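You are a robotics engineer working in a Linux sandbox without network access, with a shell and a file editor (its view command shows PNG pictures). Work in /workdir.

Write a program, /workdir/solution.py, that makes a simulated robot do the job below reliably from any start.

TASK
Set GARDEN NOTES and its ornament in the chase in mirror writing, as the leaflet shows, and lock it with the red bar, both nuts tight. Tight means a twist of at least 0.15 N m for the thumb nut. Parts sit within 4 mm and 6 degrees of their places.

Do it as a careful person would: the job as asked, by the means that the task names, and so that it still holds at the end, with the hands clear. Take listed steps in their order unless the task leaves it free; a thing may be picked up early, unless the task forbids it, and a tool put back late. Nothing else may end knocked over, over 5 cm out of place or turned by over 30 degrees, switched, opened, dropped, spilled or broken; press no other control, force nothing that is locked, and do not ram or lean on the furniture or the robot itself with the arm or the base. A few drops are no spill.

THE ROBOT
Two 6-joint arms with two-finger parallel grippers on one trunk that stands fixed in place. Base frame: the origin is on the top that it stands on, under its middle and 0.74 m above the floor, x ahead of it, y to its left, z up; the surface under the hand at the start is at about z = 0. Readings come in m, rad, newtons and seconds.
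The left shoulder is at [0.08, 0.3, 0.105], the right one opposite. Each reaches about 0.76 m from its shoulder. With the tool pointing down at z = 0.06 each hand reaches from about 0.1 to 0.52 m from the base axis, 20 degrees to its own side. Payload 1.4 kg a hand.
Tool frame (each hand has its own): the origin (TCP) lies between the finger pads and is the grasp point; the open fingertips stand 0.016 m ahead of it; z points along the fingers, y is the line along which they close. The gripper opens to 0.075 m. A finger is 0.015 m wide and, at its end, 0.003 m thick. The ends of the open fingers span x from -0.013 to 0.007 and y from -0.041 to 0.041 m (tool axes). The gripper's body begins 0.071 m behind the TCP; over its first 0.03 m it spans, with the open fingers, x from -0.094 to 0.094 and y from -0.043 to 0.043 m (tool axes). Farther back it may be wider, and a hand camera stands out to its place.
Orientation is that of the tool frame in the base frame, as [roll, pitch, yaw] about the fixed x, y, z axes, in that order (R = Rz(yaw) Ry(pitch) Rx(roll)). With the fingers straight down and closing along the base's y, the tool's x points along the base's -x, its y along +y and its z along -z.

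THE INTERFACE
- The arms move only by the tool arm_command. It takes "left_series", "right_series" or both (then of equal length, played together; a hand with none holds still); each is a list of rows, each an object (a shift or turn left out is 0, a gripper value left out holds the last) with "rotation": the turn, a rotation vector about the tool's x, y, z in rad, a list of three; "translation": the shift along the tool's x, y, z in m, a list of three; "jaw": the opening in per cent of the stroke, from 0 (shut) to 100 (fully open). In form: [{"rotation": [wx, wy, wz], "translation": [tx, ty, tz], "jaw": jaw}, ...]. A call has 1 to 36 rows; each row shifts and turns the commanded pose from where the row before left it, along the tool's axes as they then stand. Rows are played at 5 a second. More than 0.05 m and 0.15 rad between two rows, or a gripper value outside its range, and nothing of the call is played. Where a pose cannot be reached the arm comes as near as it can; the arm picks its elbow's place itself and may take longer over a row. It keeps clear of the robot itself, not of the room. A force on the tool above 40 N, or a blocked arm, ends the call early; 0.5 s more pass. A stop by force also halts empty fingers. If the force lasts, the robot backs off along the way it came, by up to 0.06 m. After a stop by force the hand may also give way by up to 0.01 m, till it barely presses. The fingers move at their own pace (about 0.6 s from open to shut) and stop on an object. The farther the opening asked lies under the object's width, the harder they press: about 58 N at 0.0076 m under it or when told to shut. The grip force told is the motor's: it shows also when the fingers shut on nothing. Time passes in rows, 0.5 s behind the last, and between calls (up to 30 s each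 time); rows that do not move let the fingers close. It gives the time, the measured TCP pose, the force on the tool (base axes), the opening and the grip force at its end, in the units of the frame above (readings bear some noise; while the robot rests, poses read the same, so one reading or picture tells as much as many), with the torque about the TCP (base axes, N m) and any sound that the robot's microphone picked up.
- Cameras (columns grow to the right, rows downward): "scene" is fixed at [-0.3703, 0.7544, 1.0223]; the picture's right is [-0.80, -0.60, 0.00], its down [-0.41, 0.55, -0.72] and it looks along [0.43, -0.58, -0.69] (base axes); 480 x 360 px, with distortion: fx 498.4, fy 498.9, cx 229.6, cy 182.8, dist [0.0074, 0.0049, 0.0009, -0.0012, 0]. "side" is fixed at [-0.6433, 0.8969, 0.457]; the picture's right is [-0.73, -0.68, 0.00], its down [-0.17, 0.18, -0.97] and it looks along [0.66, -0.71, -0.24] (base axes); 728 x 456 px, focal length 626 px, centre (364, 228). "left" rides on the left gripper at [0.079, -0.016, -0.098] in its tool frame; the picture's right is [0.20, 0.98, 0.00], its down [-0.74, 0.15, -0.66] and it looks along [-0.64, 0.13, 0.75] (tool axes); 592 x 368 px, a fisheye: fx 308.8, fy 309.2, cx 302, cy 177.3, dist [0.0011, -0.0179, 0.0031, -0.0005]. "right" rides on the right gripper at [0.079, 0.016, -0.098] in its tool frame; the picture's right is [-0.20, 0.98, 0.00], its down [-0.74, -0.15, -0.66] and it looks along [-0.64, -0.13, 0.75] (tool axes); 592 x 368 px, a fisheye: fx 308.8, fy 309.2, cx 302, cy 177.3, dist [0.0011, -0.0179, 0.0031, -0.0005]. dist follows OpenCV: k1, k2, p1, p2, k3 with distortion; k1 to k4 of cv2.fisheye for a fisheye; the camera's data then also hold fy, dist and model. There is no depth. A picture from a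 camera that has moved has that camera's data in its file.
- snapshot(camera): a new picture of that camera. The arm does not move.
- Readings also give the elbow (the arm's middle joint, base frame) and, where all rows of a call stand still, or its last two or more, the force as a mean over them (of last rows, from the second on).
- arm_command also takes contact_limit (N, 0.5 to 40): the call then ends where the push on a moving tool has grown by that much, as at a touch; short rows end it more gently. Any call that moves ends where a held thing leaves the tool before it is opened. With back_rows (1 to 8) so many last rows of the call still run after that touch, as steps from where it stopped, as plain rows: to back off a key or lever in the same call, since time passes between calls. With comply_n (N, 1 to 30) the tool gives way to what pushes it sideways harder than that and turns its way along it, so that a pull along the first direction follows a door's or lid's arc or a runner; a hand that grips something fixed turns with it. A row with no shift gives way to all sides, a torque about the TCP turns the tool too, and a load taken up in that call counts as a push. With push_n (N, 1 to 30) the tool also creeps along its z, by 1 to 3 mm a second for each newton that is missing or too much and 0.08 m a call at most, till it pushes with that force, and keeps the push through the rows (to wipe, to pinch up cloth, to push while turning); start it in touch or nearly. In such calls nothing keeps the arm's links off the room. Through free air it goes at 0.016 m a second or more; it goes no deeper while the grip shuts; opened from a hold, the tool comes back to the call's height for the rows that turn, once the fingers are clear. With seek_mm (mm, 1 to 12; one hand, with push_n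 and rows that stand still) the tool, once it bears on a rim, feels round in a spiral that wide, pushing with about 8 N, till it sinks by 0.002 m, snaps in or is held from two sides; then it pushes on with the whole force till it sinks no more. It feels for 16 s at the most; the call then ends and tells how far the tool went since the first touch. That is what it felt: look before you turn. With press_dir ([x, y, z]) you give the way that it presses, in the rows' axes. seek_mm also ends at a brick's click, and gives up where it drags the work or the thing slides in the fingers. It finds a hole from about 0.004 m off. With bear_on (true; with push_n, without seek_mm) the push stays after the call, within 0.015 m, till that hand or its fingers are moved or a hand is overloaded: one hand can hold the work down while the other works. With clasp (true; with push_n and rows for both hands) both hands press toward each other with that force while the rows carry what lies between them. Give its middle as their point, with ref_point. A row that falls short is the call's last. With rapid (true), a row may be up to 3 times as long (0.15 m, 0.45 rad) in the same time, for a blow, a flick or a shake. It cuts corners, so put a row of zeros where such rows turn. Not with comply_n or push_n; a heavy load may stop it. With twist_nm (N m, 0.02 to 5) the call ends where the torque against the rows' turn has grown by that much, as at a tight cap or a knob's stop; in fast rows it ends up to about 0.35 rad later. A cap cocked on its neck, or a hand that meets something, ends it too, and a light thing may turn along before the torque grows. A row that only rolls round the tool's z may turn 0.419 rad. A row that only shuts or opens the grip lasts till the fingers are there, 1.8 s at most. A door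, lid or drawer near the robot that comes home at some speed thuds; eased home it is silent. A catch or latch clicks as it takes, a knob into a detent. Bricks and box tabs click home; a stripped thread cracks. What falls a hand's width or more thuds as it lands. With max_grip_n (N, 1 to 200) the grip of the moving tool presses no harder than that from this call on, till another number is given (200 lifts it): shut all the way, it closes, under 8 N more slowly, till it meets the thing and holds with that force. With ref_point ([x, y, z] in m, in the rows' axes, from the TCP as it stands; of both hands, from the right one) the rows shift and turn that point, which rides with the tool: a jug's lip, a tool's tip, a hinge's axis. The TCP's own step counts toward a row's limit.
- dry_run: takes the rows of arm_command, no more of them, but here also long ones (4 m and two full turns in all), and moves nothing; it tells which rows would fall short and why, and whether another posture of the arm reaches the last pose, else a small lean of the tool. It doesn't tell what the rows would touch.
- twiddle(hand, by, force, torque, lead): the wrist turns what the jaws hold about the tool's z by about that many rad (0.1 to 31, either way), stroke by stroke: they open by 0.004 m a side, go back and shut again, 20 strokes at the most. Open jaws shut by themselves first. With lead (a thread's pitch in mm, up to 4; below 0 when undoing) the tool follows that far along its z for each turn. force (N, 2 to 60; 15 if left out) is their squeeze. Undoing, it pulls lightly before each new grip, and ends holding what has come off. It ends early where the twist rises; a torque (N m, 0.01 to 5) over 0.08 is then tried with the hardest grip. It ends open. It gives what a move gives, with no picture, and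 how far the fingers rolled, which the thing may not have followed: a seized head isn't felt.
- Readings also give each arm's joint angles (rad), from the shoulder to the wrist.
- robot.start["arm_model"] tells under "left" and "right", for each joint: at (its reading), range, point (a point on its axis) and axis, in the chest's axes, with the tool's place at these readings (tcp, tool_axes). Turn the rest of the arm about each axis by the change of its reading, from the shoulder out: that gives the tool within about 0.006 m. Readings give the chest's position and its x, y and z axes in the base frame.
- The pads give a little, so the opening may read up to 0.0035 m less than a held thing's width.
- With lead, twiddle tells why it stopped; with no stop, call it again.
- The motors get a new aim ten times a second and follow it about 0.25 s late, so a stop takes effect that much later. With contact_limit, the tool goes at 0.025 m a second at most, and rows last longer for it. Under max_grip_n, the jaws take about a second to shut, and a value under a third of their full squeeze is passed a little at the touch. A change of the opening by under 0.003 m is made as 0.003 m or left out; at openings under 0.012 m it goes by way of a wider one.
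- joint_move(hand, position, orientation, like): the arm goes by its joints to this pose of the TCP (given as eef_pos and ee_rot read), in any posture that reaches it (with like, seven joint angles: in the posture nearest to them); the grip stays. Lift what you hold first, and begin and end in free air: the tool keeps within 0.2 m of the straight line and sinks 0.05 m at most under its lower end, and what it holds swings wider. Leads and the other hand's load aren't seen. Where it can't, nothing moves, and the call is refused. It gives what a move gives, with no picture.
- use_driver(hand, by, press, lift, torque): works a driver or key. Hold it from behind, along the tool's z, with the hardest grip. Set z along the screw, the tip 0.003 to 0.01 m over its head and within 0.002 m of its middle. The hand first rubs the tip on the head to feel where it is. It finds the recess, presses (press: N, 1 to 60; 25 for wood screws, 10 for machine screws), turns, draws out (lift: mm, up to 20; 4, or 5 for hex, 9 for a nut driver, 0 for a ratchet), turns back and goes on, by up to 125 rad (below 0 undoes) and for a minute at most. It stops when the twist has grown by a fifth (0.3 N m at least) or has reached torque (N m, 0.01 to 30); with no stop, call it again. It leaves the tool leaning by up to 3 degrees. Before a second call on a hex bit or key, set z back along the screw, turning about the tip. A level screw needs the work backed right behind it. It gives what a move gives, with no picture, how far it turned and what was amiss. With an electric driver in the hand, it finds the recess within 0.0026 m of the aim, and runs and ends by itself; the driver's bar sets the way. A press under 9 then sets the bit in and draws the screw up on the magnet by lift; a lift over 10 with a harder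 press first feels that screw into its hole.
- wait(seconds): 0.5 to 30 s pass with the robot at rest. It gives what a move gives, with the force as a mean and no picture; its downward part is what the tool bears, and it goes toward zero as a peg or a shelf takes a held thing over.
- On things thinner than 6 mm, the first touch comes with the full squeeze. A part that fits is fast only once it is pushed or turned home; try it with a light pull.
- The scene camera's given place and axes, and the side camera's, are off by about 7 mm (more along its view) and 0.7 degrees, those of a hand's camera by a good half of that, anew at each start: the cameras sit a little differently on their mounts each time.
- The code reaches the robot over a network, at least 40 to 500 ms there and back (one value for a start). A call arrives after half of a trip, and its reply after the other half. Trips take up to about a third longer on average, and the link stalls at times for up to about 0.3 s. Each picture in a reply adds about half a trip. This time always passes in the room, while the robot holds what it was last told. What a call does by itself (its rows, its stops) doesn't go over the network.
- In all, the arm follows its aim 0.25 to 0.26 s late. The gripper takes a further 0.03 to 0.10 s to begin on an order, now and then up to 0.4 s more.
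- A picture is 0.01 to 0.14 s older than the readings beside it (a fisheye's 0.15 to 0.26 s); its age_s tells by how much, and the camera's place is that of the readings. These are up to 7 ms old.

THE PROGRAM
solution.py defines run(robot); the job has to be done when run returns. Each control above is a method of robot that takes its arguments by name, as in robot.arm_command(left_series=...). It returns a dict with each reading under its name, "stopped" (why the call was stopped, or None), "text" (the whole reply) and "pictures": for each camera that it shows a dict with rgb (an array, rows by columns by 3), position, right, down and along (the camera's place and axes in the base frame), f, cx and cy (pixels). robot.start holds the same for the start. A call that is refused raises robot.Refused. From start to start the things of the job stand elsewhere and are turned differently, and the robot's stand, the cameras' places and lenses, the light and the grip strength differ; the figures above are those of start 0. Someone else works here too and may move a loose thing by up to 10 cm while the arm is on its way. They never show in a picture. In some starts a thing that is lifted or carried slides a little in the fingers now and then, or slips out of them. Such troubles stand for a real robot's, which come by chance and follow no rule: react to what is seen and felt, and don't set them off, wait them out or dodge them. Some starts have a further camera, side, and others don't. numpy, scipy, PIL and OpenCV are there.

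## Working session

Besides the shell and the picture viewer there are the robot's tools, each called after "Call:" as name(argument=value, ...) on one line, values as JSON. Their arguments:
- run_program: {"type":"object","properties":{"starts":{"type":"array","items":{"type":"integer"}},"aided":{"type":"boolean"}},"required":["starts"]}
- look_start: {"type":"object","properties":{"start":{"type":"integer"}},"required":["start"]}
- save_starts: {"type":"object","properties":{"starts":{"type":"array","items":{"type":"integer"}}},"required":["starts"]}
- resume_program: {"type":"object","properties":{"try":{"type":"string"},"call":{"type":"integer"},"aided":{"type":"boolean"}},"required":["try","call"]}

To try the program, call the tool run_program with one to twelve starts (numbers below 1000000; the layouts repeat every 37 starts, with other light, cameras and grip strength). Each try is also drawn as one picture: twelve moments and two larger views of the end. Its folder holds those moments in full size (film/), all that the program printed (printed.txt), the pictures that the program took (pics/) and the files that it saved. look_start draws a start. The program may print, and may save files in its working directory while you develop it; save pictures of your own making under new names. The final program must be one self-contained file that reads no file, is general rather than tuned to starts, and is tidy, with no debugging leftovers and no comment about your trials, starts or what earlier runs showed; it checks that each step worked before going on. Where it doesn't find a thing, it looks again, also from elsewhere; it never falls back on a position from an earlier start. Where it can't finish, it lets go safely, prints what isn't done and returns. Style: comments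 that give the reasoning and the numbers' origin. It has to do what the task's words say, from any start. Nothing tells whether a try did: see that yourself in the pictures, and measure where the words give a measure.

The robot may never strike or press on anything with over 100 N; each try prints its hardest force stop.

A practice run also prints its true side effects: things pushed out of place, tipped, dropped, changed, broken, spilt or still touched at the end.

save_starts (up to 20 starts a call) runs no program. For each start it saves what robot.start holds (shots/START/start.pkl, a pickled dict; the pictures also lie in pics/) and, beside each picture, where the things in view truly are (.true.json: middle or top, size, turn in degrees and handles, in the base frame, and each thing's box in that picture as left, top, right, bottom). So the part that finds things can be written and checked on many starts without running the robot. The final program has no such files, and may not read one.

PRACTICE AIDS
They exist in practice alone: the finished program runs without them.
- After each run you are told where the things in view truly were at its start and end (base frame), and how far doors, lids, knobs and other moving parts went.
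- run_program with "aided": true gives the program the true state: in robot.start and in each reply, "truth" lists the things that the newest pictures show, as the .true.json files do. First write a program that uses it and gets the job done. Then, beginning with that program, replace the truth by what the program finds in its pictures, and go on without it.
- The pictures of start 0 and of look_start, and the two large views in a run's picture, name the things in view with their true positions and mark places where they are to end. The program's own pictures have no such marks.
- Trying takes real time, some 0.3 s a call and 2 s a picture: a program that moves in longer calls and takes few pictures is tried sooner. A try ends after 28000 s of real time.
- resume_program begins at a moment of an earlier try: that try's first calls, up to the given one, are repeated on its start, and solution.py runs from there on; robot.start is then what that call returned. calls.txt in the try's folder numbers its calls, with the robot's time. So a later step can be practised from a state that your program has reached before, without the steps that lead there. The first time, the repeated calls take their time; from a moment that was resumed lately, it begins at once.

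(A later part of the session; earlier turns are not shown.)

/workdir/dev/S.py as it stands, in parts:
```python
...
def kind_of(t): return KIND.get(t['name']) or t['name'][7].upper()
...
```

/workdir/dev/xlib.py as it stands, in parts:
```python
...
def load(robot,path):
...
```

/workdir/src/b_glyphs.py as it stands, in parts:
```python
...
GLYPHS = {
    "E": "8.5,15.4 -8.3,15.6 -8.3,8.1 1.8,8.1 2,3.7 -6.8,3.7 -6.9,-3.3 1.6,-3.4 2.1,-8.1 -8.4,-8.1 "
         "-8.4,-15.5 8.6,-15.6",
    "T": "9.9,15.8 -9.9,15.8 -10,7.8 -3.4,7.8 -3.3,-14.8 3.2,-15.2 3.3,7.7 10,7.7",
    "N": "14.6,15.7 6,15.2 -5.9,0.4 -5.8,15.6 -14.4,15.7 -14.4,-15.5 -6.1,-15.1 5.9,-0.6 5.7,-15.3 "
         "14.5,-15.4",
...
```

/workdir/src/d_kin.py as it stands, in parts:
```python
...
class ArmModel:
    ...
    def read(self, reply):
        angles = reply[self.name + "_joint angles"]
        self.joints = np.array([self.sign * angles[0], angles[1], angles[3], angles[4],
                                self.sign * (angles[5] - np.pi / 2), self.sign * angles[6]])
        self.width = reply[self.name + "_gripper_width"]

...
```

```bash
cd /workdir; cat dev/xlib.py dev/S.py dev/x3.py dev/x6.py dev/x7.py
```

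```text
import pickle,time
np.set_printoptions(precision=1,suppress=True,linewidth=200)
U6=np.r_[[1e3]*3,[57.3]*3]
KIND={'type chase':'chase','spacing stick':'stick','leaf block':'leaf','red clamp bar':'bar'}
def kind_of(t): return KIND.get(t['name']) or t['name'][7].upper()
def tpose(t): return shift(*t['centre'][:2],0)@turn(Z,t['yaw']*DEG)
def jpath(arm,q1,pace=.035):
    q0=solve_joints(inverse(arm.foot)@arm.aim);A=[arm.motor_pose(q0+(q1-q0)*t) for t in np.linspace(0,1,9)]
    d=max(max(length(s[:3]),length(s[3:])/3.5) for s in(step_of(inverse(a)@b) for a,b in zip(A,A[1:])))*8;n=int(d/pace)+1
    return [arm.motor_pose(q0+(q1-q0)*(i+1)/n) for i in range(n)]
def lag(arm): return (solve_joints(inverse(arm.foot)@arm.aim)-arm.joints)*1e3
def show(tag,arm,goal=None):
    r=arm.reply;h=arm.name;e=step_of(inverse(arm.motor_pose(arm.joints))@(arm.aim if goal is None else goal))*U6
    print(tag,'t',r['time'],'lag',lag(arm),'err',e,'F',r[h+'_contact_force'],r.get(h+'_mean force'),'w',r[h+'_gripper_width'],r[h+'_grasp_force'],r['stopped'] or '')

LOG=[]
_look=Scene.look
def look(self,arm,*a,**k):
    snap=self.robot.snapshot;got={}
    class R:
        def snapshot(_,**kw): got.update(snap(**kw));return got
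    robot,self.robot=self.robot,R()
    try: v=_look(self,arm,*a,**k)
    finally: self.robot=robot
    pic=dict(got['pictures'][arm.name]);pic['rgb']=cv2.imencode('.png',pic['rgb'])[1]
    rec=dict(h=arm.name,pic=pic,truth=got.get('truth'),r={a.name:{k:v for k,v in a.reply.items() if k not in('pictures','truth','text')} for a in self.arms},mount=arm.mount,errors={a.name:a.errors.copy() for a in self.arms},tool=arm.pose,
        things=[(t.kind,t.pose,getattr(t.parent,'name',None) or getattr(t.parent,'kind',None),t.shown,t.support) for t in self.things],tag=TAG[0])
    pickle.dump(rec,open('looks.pkl','ab'));LOG.append(rec);return v
Scene.look=look;TAG=['']
def survey(sc,arm,angles=(0,25,50,70)):
    views=[]
    for a in angles:
        q=np.array([arm.sign*a*DEG,.05,1.58,1.5,-arm.sign*25*DEG,arm.sign*90*DEG]);arm.play(jpath(arm,q),rest=2)
        if a==angles[0]: print('mount',fit_mount(arm,[View(sc.robot.start['pictures'][arm.name]),View(sc.robot.snapshot(camera=arm.name)['pictures'][arm.name])]))
        TAG[0]='survey';sc.look(arm,SHAPES)
    arm.play(jpath(arm,q*[0,1,1,1,1,1]))
def check(sc):
    T=LOG[-1]['truth'] or sc.robot.start.get('truth') or [];out=[]
    for t in sc.things:
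        m=[x for x in T if kind_of(x)==t.kind and length(t.pose[:2,3]-x['centre'][:2])<.03]
        out.append(t.kind+(str(np.r_[(t.pose[:2,3]-m[0]['centre'][:2])*1e3,wrap(yaw_of(t.pose)-m[0]['yaw']*DEG,PERIOD[t.kind])/DEG]) if m else str(t.pose[:2,3]*1e3)+'?'))
    print(len(out),' '.join(out))
def seed(sc):
    for t in sc.robot.start['truth']: sc.add(Thing(kind_of(t),tpose(t)),lying(.0004,.006))
def grip(tip,yaw,tilt): return shift(0,0,tip*MM)@turn(Z,yaw)@turn(Y,tilt)@DOWN@shift(0,0,-TIP)
def up(T,d): return shift(0,0,d*MM)@T
def plan(arm,src,dst,tip,yaws=(0,np.pi)):
    best=[]
    for tilt in sorted(range(-30,31,5),key=abs):
        for y in yaws:
            g=grip(tip,y,tilt*DEG)
            for d in dst:
                if all(q is not None and q[2]>.9 for q in(arm.joints_for(up(T@g,z),.06) for T in (src,d) for z in (0,45))): return g,d
def rel(sc,t,ref):
    return step_of(inverse(ref)@t.pose)*U6
def tru(sc,t,ref=None):
    T=LOG[-1]['truth'] or [];m=sorted([x for x in T if kind_of(x)==t.kind],key=lambda x:length(t.pose[:2,3]-x['centre'][:2]))
    c=[x for x in T if kind_of(x)=='chase']
    if not m: return None
    x=m[0];p=tpose(x) if not c else inverse(tpose(c[0]))@tpose(x)
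    return 'chase' if c else 'base',p[:2,3]*1e3,round(yaw_of(p)/DEG),x['tilt'],x['foot_top_z'],(c[0]['centre'][:2],c[0]['yaw']) if c else ''
def pick(sc,arm,t,g,span):
    arm.swing(arm.joints_for(up(t.pose@g,45)),jaw=(span+14)*MM,rest=1);TAG[0]='hover '+t.kind;sc.look(arm)
    arm.settle(up(t.pose@g,SHAPES[t.kind][-1].high[2]*1e3-g[2,3]*1e3+16+5));TAG[0]='near';sc.look(arm);print('near err',step_of(inverse(t.pose@g)@arm.pose)*U6)
    arm.settle(t.pose@g,strength=2);TAG[0]='at';sc.look(arm);print('at err',step_of(inverse(t.pose@g)@arm.pose)*U6)
    arm.play([],jaw=0,rest=2);show('shut',arm)
    loc=inverse(arm.pose)@t.pose;e=step_of(g@loc);e[[1,3,5]]=0
    sc.put(t,arm,inverse(g)@pose_of(e),[.001,.0004,.001,.01,.02,.01]);l0=t.local
    arm.glide(up(arm.pose,42),rest=1);show('lift',arm);TAG[0]='lifted';sc.look(arm);print('held',e*U6,step_of(g@t.local)*U6,t.shown,'%.2f'%t.support)
def release(sc,arm,t,ch,span,opening=4):
    arm.play([],jaw=(span+opening)*MM,rest=2);show('open',arm);e=inverse(ch.pose)@t.pose
    sc.put(t,ch,shift(*e[:2,3],FLOOR*MM)@turn(Z,yaw_of(e)),lying(.002,.03));sc.set.append(t)
    arm.glide(up(arm.pose,40),rest=1);TAG[0]='released';sc.look(arm);print('PLACED',t.kind,rel(sc,t,ch.pose),t.shown,'%.2f'%t.support,tru(sc,t))

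def extra(arm): t=arm.reply['text'];print('   TEXT',t.split('time:')[0][:300],t.split('chest axes')[1][55:].replace('\n',' | ')[:700])
def zof(sc,t,ch): return (inverse(ch.pose)@t.pose)[2,3]*1e3-FLOOR
class Count:
    def __init__(s,robot,n=0): s._r=robot;s.n=n;s.start=robot.start;s.Refused=robot.Refused
    def __getattr__(s,k):
        f=getattr(s._r,k)
        def g(**kw): s.n+=1;return f(**kw)
        return g
def ckpt(sc,name):
    ix=lambda p:None if p is None else (sc.arms+sc.things).index(p)
    st=dict(cov=sc.covariance,arms=[{k:v for k,v in a.__dict__.items() if k not in('robot','reply')} for a in sc.arms],things=[(t.kind,t.local,ix(t.parent),t in sc.set) for t in sc.things])
    pickle.dump(st,open(name+'.pkl','wb'));print('CKPT',name,'call',sc.robot.n)
def load(robot,path):
    st=pickle.load(open(path,'rb'));sc=Scene(robot);sc.covariance=st['cov']
    for a,d in zip(sc.arms,st['arms']): a.__dict__.update(d)
    sc.things=[Thing(k,l) for k,l,_,_ in st['things']]
    for t,(_,_,p,s) in zip(sc.things,st['things']):
        t.parent=None if p is None else (sc.arms+sc.things)[p]
        if s: sc.set.append(t)
    return sc
import glob,pickle,sys,time,os
os.environ.setdefault('OMP_NUM_THREADS','1');os.environ.setdefault('OPENBLAS_NUM_THREADS','1')
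for f in sorted(glob.glob('/workdir/src/*.py')): exec(compile(open(f).read(),f,'exec'))
np.set_printoptions(precision=1,suppress=True,linewidth=200)
KIND={'type chase':'chase','spacing stick':'stick','leaf block':'leaf','red clamp bar':'bar'}
def kind_of(t): return KIND.get(t['name']) or t['name'][7].upper()
def tpose(t): return shift(*t['centre'][:2],0)@turn(Z,t['yaw']*DEG)
def sheet(ims,n,f='/tmp/m1.png'):
    ims=list(ims)
    while len(ims)%n: ims.append(ims[0]*0)
    cv2.imwrite(f,np.vstack([np.hstack(ims[r:r+n]) for r in range(0,len(ims),n)])[:,:,::-1])
def overlay(rgb,view,things,poses,k=2,gam=1):
    im=cv2.resize((255*(rgb/255.)**gam).astype(np.uint8),None,fx=k,fy=k,interpolation=cv2.INTER_CUBIC)
    e=Edges(view,things,poses,2)
    if len(e.pixels):
        for u,a,b in zip(e.pixels,e.offsets,e.steepness): cv2.circle(im,tuple(np.round((u*k+(k-1)/2)*4).astype(int)),3,(0,255,0) if abs(a)<1 and b>.04 else (0,0,255),-1,shift=2)
    return im
U6=np.r_[[1e3]*3,[57.3]*3]
def recs(run):
    out=[];f=open(f'/workdir/runs/{run}/looks.pkl','rb')
    while True:
        try: r=pickle.load(f)
        except (EOFError,pickle.UnpicklingError): return out
        r['pic']['rgb']=cv2.imdecode(r['pic']['rgb'],1);out.append(r)
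def restore(r):
    arms=[ArmModel(h) for h in('right','left')]
    for a in arms: a.read(r['r'][a.name]);a.errors=r['errors'][a.name]
    a=arms[r['h']=='left'];a.mount=r['mount'];v=View(r['pic']);v.hide_robot(a,arms);v.camera=a.pose@a.mount
    th=[Thing(k,T) for k,T,*_ in r['things']];return a,v,th,[inverse(v.camera)@t.pose for t in th]
def draw(r,k=1.5,gam=.8,label=True):
    a,v,th,ps=restore(r);im=overlay(r['pic']['rgb'],v,th,ps,k,gam) if th else cv2.resize(r['pic']['rgb'],None,fx=k,fy=k)
    cs,_=cv2.findContours(v.hidden,cv2.RETR_LIST,cv2.CHAIN_APPROX_SIMPLE);cv2.polylines(im,[(c*k).astype(np.int32) for c in cs],True,(90,90,255),1)
    for t,p,x in zip(th,ps,r['things']):
        if label and x[3]: cv2.putText(im,'%s %d %.2f'%(t.kind,x[3],x[4]),tuple(int(z) for z in v.project(p[:3,3])*k+[-20,22]),0,.42,(200,0,200),1,cv2.LINE_AA)
    return im
def run(robot):
    sc=Scene(robot);arm,left=sc.arms;seed(sc)
    left.swing(np.array([0,-.5,2.1,1.5,0,0]))
    survey(sc,arm,(15,40,60));check(sc)
    ch=sc.loose('chase')[0];C=lambda x,y,z=0:ch.pose@shift(x*MM,y*MM,(FLOOR+z)*MM)
    # stick
    t=min(sc.loose('stick'),key=lambda t:t.pose[1,3]);y=HEAD-10.5-6
    g,d=plan(arm,t.pose,[C(0,y),C(0,y)@turn(Z,np.pi)],5);fl=inverse(C(0,y))@d;print(step_of(g)*U6)
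    pick(sc,arm,t,g,21);H=lambda T:T@fl@inverse(t.local)
    arm.swing(arm.joints_for(H(C(0,y,35))),rest=1);TAG[0]='over';sc.look(arm)
    for z in (16,13):
        arm.settle(H(C(0,y,z)));sc.look(arm);print('over',rel(sc,t,C(0,y,z)@fl),step_of(g@t.local)*U6)
    arm.glide(H(C(0,y,-1)),pace=.003,contact_limit=4);show('down',arm);sc.look(arm);print('down',rel(sc,t,C(0,y)@fl))
    o=inverse(ch.pose)@arm.pose;release(sc,arm,t,ch,21)
    arm.glide(ch.pose@shift(0,-.018,.02)@o,jaw=0,rest=3);arm.glide(ch.pose@shift(0,-.018,0.001)@o,rest=1);show('behind',arm)
    for i in range(14):
        arm.glide(ch.pose@shift(0,-.014+i*.0015,0.001)@o);show('push %d %s'%(i,(inverse(ch.pose)@arm.pose)[:3,3]*1e3),arm)
    arm.glide(ch.pose@shift(0,-.012,0.001)@o,ch.pose@shift(0,-.012,0.05)@o,rest=1);sc.loosen(t,lying(.005,.03));sc.loosen(ch,lying(.003,.02));sc.look(arm,reaches=(20,12,6,4,2));print('PUSHED',rel(sc,t,ch.pose),tru(sc,t))
    x=-SIDE;y=HEAD-21-17
    for k in 'NEDRAGSO':
        w=WIDTH[k];c=[(t,plan(arm,t.pose,[C(x+w/2,y)]+[C(x+w/2,y)@turn(Z,np.pi)]*(k in 'NO'),14)) for t in sc.loose(k)];c=[a for a in c if a[1] and a[0].pose[1,3]>-.4]
        if not c or x+w>SIDE: print('skip',k);continue
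        t,(g,d)=c[0];x0=x+w/2;x+=w;fl=inverse(C(x0,y))@d;print('==',k,step_of(g)*U6)
        pick(sc,arm,t,g,34)
        arm.swing(arm.joints_for(H(C(x0+3,y-2.5,35))),rest=1);TAG[0]='over';sc.look(arm)
        arm.settle(H(C(x0+3,y-2.5,27)));sc.look(arm);print('over',rel(sc,t,C(x0+3,y-2.5,27)@fl),step_of(g@t.local)*U6)
        arm.settle(H(C(x0+3,y-2.5,2)),strength=1.6);show('low',arm);TAG[0]='low';sc.look(arm);print('low',rel(sc,t,C(x0+3,y-2.5,2)@fl),step_of(g@t.local)*U6)
        arm.glide(H(C(x0-2,y+1.5,1)),pace=.002,rest=1);show('slid',arm);TAG[0]='slid';sc.loosen(ch,lying(.0005,.003));sc.look(arm);print('slid',rel(sc,t,C(x0,y)@fl),step_of(g@t.local)*U6)
        arm.glide(H(C(x0,y,-1)),pace=.002);show('set',arm);release(sc,arm,t,ch,34);print('want',x0,y)
def run(robot):
    robot=Count(robot,146);sc=load(robot,'/workdir/runs/018_start0/s9.pkl');arm,left=sc.arms
    ch=[t for t in sc.things if t.kind=='chase'][0];t=[t for t in sc.things if t.parent is arm][0]
    A=lambda h,a:ch.pose@shift(STUD_X*MM,STUD_Y*MM,h*MM)@turn(Z,a)
    H=lambda T:T@inverse(t.local);a0=250*DEG;S=3.5
    hz=lambda:(inverse(ch.pose)@t.pose)[:3,3]*1e3-[STUD_X,STUD_Y,STUD_TOP]
    arm.read(robot.start);show('begin',arm);print(hz());h=STUD_TOP-8
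    def rep(tag,st=None): r=arm.reply;print(tag,'t',r['time'],hz(),'lag',lag(arm),'F',r['right_contact_force'],'M',r['right_moment'],'a %.3f'%((a0-yaw_of(inverse(ch.pose)@t.pose)+.3)%(2*np.pi)-.3),st and st[:90])
    rep('s0',arm.glide(*[H(A(h,a0-s)) for s in np.linspace(0,2.8,21)[1:]],pace=.042,rest=2))
    for s in np.arange(2.85,3.9,.05):
        try: rep('%.2f'%s,arm.glide(H(A(h,a0-s)),rest=1))
        except Trouble: break
        if arm.reply['right_moment'][2]>.45: break
    now=yaw_of(inverse(ch.pose)@t.pose);arm.glide(H(A(h,now)),rest=1);rep('eased');arm.play([],jaw=.032,rest=2);rep('open');g=inverse(t.local)
    sc.look(arm);print(tru(sc,ch)[-1]);h+=25;arm.glide(A(h,now)@g)
    now=a0-3.4
    for tw in ({},dict(twist_nm=.2),{}):
        arm.glide(*[A(h,a)@g for a in np.linspace(now,a0,26)],pace=.042,rest=2);rep('back');arm.settle(A(h,a0)@g,tries=1);rep(' dith')
        arm.glide(*[A(h,a)@g for a in np.linspace(a0,now,26)[1:]],pace=.042,rest=2,**tw);rep('fwd%s'%tw);arm.settle(A(h,now)@g,tries=1);rep(' dith')
    arm.play([],rest=2,push_n=1);print(arm.reply['text'][:200],'...',arm.reply['text'][-300:])
def run(robot):
    sc=Scene(robot);out=[];rng=np.random.default_rng(1);arm=sc.arms[0];P=arm.motor_pose
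    for r,yaw,tilt in ((.36,0,0),(.16,20,0),(.24,100,0),(.3,-80,0),(.40,50,20)):
        T0=arm.foot@shift(r,0,.005)@turn(Z,yaw*DEG)@turn(Y,-tilt*DEG)@DOWN;q=arm.joints_for(T0,.04)
        if q is None: print('skip',r);continue
        arm.swing(q)
        for rep in range(3):
          for S in range(4):
            T=shift(*rng.normal(0,.005,3))@T0;q=arm.joints_for(T);E=[];log=lambda:E.append(np.r_[(arm.pose-T)[:3,3],step_of(inverse(T)@arm.pose)[3:]])
            if q is None: continue
            if S==1: arm.glide(T)
            elif S==3:
                arm.play(line(arm.aim,P(q),.02)+[P(q+DEAD_BAND*s*(-1)**i*[1,1,-1,1,1,1]) for i,s in enumerate(np.linspace(2.5,.6,12))]+[P(q)])
            else: arm.settle(T)
            log();aim=q.copy()
            for it in range(4):
                e=q-arm.joints
                if S==0 or S==3:
                    aim+=.4*e;arm.play([P(aim+DEAD_BAND*s*(-1)**i*[1,1,1-2*(S==3),1,1,1]) for i,s in enumerate(np.linspace(1.8,.8,6))]+[P(aim)])
                elif S==1:
                    aim+=e;arm.play([P(aim)])
                else:
                    p=P(arm.joints)[:3,3];J=np.array([(P(arm.joints+1e-4*v)[:3,3]-p)*1e4 for v in np.eye(6)[:3]]).T;d=np.linalg.solve(J,T[:3,3]-p)
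                    old=aim.copy()
                    for j in range(3):
                        if abs(d[j])>.001:
                            lg=(aim[j]-arm.joints[j])*np.sign(d[j]);aim[j]=arm.joints[j]+d[j]+np.sign(d[j])*max(lg,DEAD_BAND[j]*.5)
                    arm.play([P(old+(aim-old)*s) for s in (.5,.8,1)])
                log()
            out.append((S,r,np.array(E)))
    pickle.dump(out,open('fric.pkl','wb'))
```

View /workdir/start0/pics/000_scene.png

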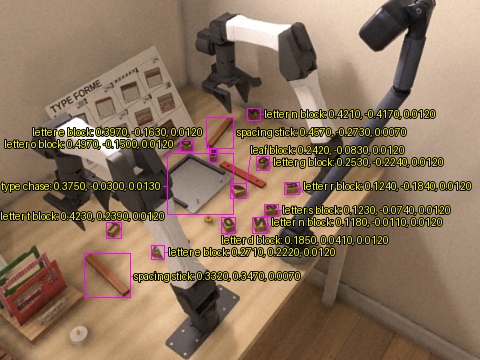

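```bash
cd /workdir; cat dev/x5.py; ls runs; ls shots/0 shots/0/pics; python3 -c "
import pickle
s=pickle.load(open('shots/0/start.pkl','rb'));print(s.keys());print(s['text'][:1500])
import json;t=json.load(open('shots/0/pics/'+sorted(__import__('os').listdir('shots/0/pics'))[2]));print(str(t)[:900])"
```

```text
def run(robot):
    robot=Count(robot)
    sc=Scene(robot);arm,left=sc.arms;seed(sc)
    left.swing(np.array([0,-.5,2.1,1.5,0,0]))
    survey(sc,arm,(5,25,45,65));check(sc)
    ch=sc.loose('chase')[0];C=lambda x,y,z=0:ch.pose@shift(x*MM,y*MM,(FLOOR+z)*MM);top=STUD_TOP-FLOOR
    t=sc.loose('bar')[0];y=STUD_Y
    g,d=plan(arm,t.pose,[C(0,y),C(0,y)@turn(Z,np.pi)],3);fl=inverse(C(0,y))@d
    pick(sc,arm,t,g,24);H=lambda T:T@fl@inverse(t.local)
    arm.swing(arm.joints_for(H(C(0,y,35))),rest=1);TAG[0]='over';sc.look(arm)
    for z in (top+4,top+3,top-3):
        arm.settle(H(C(0,y,z)));sc.look(arm);print('over',rel(sc,t,C(0,y,z)@fl),step_of(g@t.local)*U6)
    arm.glide(H(C(0,y,10)),pace=.002,contact_limit=6);show('down',arm);sc.look(arm);print('down',rel(sc,t,C(0,y)@fl))
    release(sc,arm,t,ch,24)
    x=STUD_X;t=min(sc.loose('nut'),key=lambda t:t.pose[1,3]);opts=[]
    def ok(T): q=arm.joints_for(T,.1);return q is not None and q[2]>.9
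    for a in range(0,360,15):
        if ok(t.pose@grip(5,a*DEG,0)): opts.append((abs(arm.joints_for(t.pose@grip(5,a*DEG,0))[5]),a))
    t.local=t.local@turn(Z,min(opts)[1]*DEG);g=grip(5,0,0);pick(sc,arm,t,g,22.4)
    a=min((arm.joints_for(C(x,y,top)@grip(5,a*DEG,0))[5],a) for a in range(0,360,5) if ok(C(x,y,top)@grip(5,a*DEG,0)))[1];fl=turn(Z,a*DEG)
    arm.swing(arm.joints_for(H(C(x,y,35))),rest=1);TAG[0]='over';sc.look(arm)
    for z in (top+4,top+3):
        arm.settle(H(C(x,y,z)));sc.look(arm);print('over',rel(sc,t,C(x,y,z)@fl),step_of(g@t.local)*U6,t.shown,t.support)
    ckpt(sc,'nut');print('a',a)
    for z in (0,-1.5):
        arm.settle(H(C(x,y,top+z)),strength=1.6);show('down %d'%z,arm);sc.look(arm);print('   ',rel(sc,t,C(x,y,top)@fl),step_of(g@t.local)*U6)
    for k in range(1,8):
        fl=turn(Z,a*DEG-k*.5)
        arm.glide(*[H(C(x,y,top-1.5)@turn(Z,.1*i)) for i in (4,3,2,1,0)],pace=.04,rest=2);show('turn %d'%k,arm);print('  M',arm.reply['right_moment'],arm.reply['text'][-120:].split('1.0]]')[-1]);TAG[0]='turn';sc.look(arm);print('   ',rel(sc,t,C(x,y,top)@fl),step_of(g@t.local)*U6)
    for z in (2,5):
        arm.glide(H(C(x,y,top+z)),pace=.002,rest=2);show('pull',arm);sc.look(arm);print('   ',rel(sc,t,C(x,y,top)@fl),step_of(g@t.local)*U6)
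003_start5
004_start0
005_start0
006_start0
007_start0
007_start12
007_start30
007_start5
008_start0
008_start2
008_start33
009_start0
010_start0
010_start5
011_start0
012_start0
013_start0
014_start0
015_start0
016_start0
016_start41
016_start77
017_start0
018_start0
019_start0
shots/0:
pics
start.pkl

shots/0/pics:
000_left.json
000_left.png
000_left.true.json
000_right.json
000_right.png
000_right.true.json
000_scene.json
000_scene.png
000_scene.true.json
000_side.json
000_side.png
000_side.true.json
dict_keys(['stopped', 'text', 'time', 'left_eef_pos', 'left_ee_rot', 'left_contact_force', 'left_moment', 'left_gripper_width', 'left_grasp_force', 'left_joint angles', 'left_elbow', 'right_eef_pos', 'right_ee_rot', 'right_contact_force', 'right_moment', 'right_gripper_width', 'right_grasp_force', 'right_joint angles', 'right_elbow', 'chest position', 'chest axes', 'pictures', 'arm_model'])
time: 0.0
left_eef_pos: [0.3995, 0.2968, 0.1294]
left_ee_rot: [-3.135, 0.007, -3.133]
left_contact_force: [-0.1, -0.1, 0.4]
left_moment: [-0.03, -0.02, -0.02]
left_gripper_width: 0.0751
left_grasp_force: 0.0
left_joint angles: [0.005, 0.431, 0.0, 1.279, 1.422, 1.564, 0.014]
left_elbow: [0.1899, 0.2991, 0.345]
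right_eef_pos: [0.3999, -0.2969, 0.1307]
right_ee_rot: [3.134, 0.009, 3.133]
right_contact_force: [0.5, 0.0, 0.3]
right_moment: [0.0, 0.01, -0.01]
right_gripper_width: 0.0751
right_grasp_force: 0.0
right_joint angles: [0.003, 0.433, 0.0, 1.272, 1.428, 1.564, 0.012]
right_elbow: [0.191, -0.2991, 0.3449]
chest position: [-0.0, -0.0001, 0.105]
chest axes: [[1.0, 0.0, 0.0], [0.0, 1.0, 0.0], [0.0, 0.0, 1.0]]
{'time_s': 0.0, 'things': [{'name': 'type chase', 'centre': [0.375, -0.03, 0.013], 'size': [0.182, 0.171, 0.027], 'yaw': -90.0, 'tilt': 0, 'foot_top_z': [0.0, 0.027], 'box': [-37, -130, 131, 119]}, {'name': 'spacing stick', 'centre': [0.314, 0.156, 0.007], 'size': [0.16, 0.021, 0.013], 'yaw': 1.0, 'tilt': 0, 'foot_top_z': [0.0, 0.013], 'box': [40, -155, 199, 55]}, {'name': 'letter g block', 'centre': [0.253, -0.224, 0.012], 'size': [0.027, 0.034, 0.023], 'yaw': -4.0, 'tilt': 0, 'foot_top_z': [0.0, 0.023]}, {'name': 'letter a block', 'centre': [0.477, 0.105, 0.012], 'size': [0.03, 0.034, 0.023], 'yaw': 167.0, 'tilt': 0, 'foot_top_z': [0.0, 0.023], 'box': [56, 82, 101, 138]}, {'name': 'letter r block', 'centre': [0.124, -0.184, 0.012], 'size': [0.024, 0.034, 0.023], 'yaw': 136.0, 'tilt': 0, 'foot_top_z': [0.0, 0.023]}, {'name': 'letter d block', 'centre': [0.185, 0.041, 0.012], 'size': [0.
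```

```bash
cd /workdir; cat > /tmp/a.py <<'EOF'
exec(open('/workdir/dev/S.py').read())
import json,collections
P=[];miss=collections.Counter()
for s in range(37):
    T=json.load(open(f'shots/{s}/pics/000_scene.true.json'))['things']
    c=collections.Counter(kind_of(t) for t in T)
    need=collections.Counter(list('NEDRAGSETON')+['leaf','bar','chase']+['stick']*3)
    ch=[t for t in T if kind_of(t)=='chase'][0]
    p=np.array([t['centre'][:2] for t in T]);P.append(p)
    print(s,'ch',np.array(ch['centre'][:2])*1e3,ch['yaw'],'x',p[:,0].min(),p[:,0].max(),'y',p[:,1].min(),p[:,1].max(),'miss',list((need-c).elements()),list((c-need).elements()))
print(GLYPHS['S']);print(GLYPHS['leaf'])
EOF
python3 /tmp/a.py
```

```text
0 ch [375. -30.] -90.0 x 0.118 0.497 y -0.417 0.347 miss ['bar'] []
1 ch [416. -32.] -93.0 x 0.108 0.504 y -0.375 0.332 miss ['bar'] []
2 ch [375. -30.] -90.0 x 0.158 0.494 y -0.333 0.322 miss ['bar'] []
3 ch [325. -30.] -90.0 x 0.128 0.444 y -0.346 0.38 miss ['bar'] []
4 ch [344.  88.] 177.0 x 0.088 0.503 y -0.379 0.358 miss ['bar'] []
5 ch [358. -45.] -102.0 x 0.074 0.534 y -0.347 0.376 miss ['bar'] []
6 ch [375. -30.] -90.0 x 0.096 0.547 y -0.311 0.357 miss ['bar'] []
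7 ch [375. -30.] -90.0 x 0.186 0.49 y -0.346 0.342 miss ['bar'] []
8 ch [ 358. -101.] -86.0 x 0.142 0.553 y -0.438 0.269 miss ['bar'] []
9 ch [375. -30.] -90.0 x 0.154 0.455 y -0.383 0.351 miss ['bar'] []
10 ch [356.  18.] -87.0 x 0.155 0.565 y -0.405 0.38 miss ['bar'] []
11 ch [370. -34.] -91.0 x 0.123 0.519 y -0.381 0.319 miss ['bar'] []
12 ch [372. -20.] 92.0 x 0.21 0.55 y -0.375 0.336 miss ['bar'] []
13 ch [356. -33.] -90.0 x 0.127 0.488 y -0.387 0.354 miss ['bar'] []
14 ch [392.   6.] -83.0 x 0.121 0.53 y -0.382 0.339 miss ['bar'] []
15 ch [ 412. -113.] -96.0 x 0.16 0.462 y -0.357 0.244 miss ['bar'] []
16 ch [ 375. -438.] -100.0 x 0.155 0.485 y -0.707 -0.018 miss ['R'] []
17 ch [375. -30.] -90.0 x 0.145 0.497 y -0.365 0.3 miss ['bar'] []
18 ch [373. -46.] 78.0 x 0.103 0.507 y -0.391 0.332 miss ['bar'] []
19 ch [ 375. -130.] -90.0 x 0.187 0.5 y -0.411 0.206 miss ['bar'] []
20 ch [ 393. -141.] -87.0 x 0.123 0.473 y -0.345 0.265 miss ['bar'] []
21 ch [430. -10.] -89.0 x 0.157 0.563 y -0.369 0.33 miss ['bar'] []
22 ch [ 363. -242.] -84.0 x 0.144 0.491 y -0.588 0.171 miss ['bar'] []
23 ch [ 307. -103.] 0.0 x 0.162 0.555 y -0.358 0.347 miss ['bar'] []
24 ch [375. -80.] -90.0 x 0.136 0.536 y -0.341 0.278 miss ['bar'] []
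25 ch [ 386. -121.] -94.0 x 0.117 0.475 y -0.4 0.284 miss ['bar'] []
26 ch [ 395. -173.] -94.0 x 0.133 0.547 y -0.467 0.266 miss ['bar'] []
27 ch [373.  -7.] -95.0 x 0.157 0.513 y -0.325 0.309 miss ['bar'] []
28 ch [ 316. -127.] -91.0 x 0.069 0.506 y -0.474 0.252 miss ['bar'] []
29 ch [429. -14.] -91.0 x 0.102 0.514 y -0.342 0.353 miss ['bar'] []
30 ch [ 395. -133.] 6.0 x 0.135 0.576 y -0.46 0.292 miss ['bar'] []
31 ch [375. -30.] -90.0 x 0.171 0.594 y -0.391 0.367 miss ['bar'] []
32 ch [361. -36.] -100.0 x 0.127 0.575 y -0.335 0.311 miss ['bar'] []
33 ch [402. -66.] 178.0 x 0.126 0.463 y -0.347 0.369 miss ['bar'] []
34 ch [340. -91.] 3.0 x 0.117 0.494 y -0.412 0.263 miss ['bar'] []
35 ch [265. -99.] -2.0 x 0.022 0.398 y -0.377 0.283 miss ['bar'] []
36 ch [366. -27.] -91.0 x 0.091 0.528 y -0.306 0.312 miss ['bar'] []
0.3,15.6 -3.3,15 -6.2,12.9 -7.7,9.7 -7.9,6 -2.3,6.6 -1.7,8.4 0.5,8.9 2.2,8 2.2,6.3 0.7,4.7 -3.1,3 -6.7,1.3 -8.6,-2 -9.1,-5.8 -8.3,-10 -6.2,-13.3 -2.9,-14.8 0,-15.2 3.3,-14.7 6.7,-12.8 8.8,-9.5 9.2,-4.7 3.2,-5.5 2.2,-7.4 -0.1,-8.4 -2.2,-7.5 -2.3,-5.5 -0.4,-4.4 3.7,-2.4 7.2,-0.4 8.7,3.1 9.1,6.8 8.5,10.4 6.6,13.5 3.4,15
-16.1,15.8 -14.2,9.1 -12.4,2.9 -10,-2.1 -7,-6.1 -2.8,-9.4 2.1,-11.3 6.8,-11.8 9.5,-12.2 14,-15.8 16.3,-13.5 12.5,-9.3 12.1,-5.7 11.3,-1 9.1,3.3 5.8,7 1.4,9.9 -4.1,12.1 -9.8,13.6
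```

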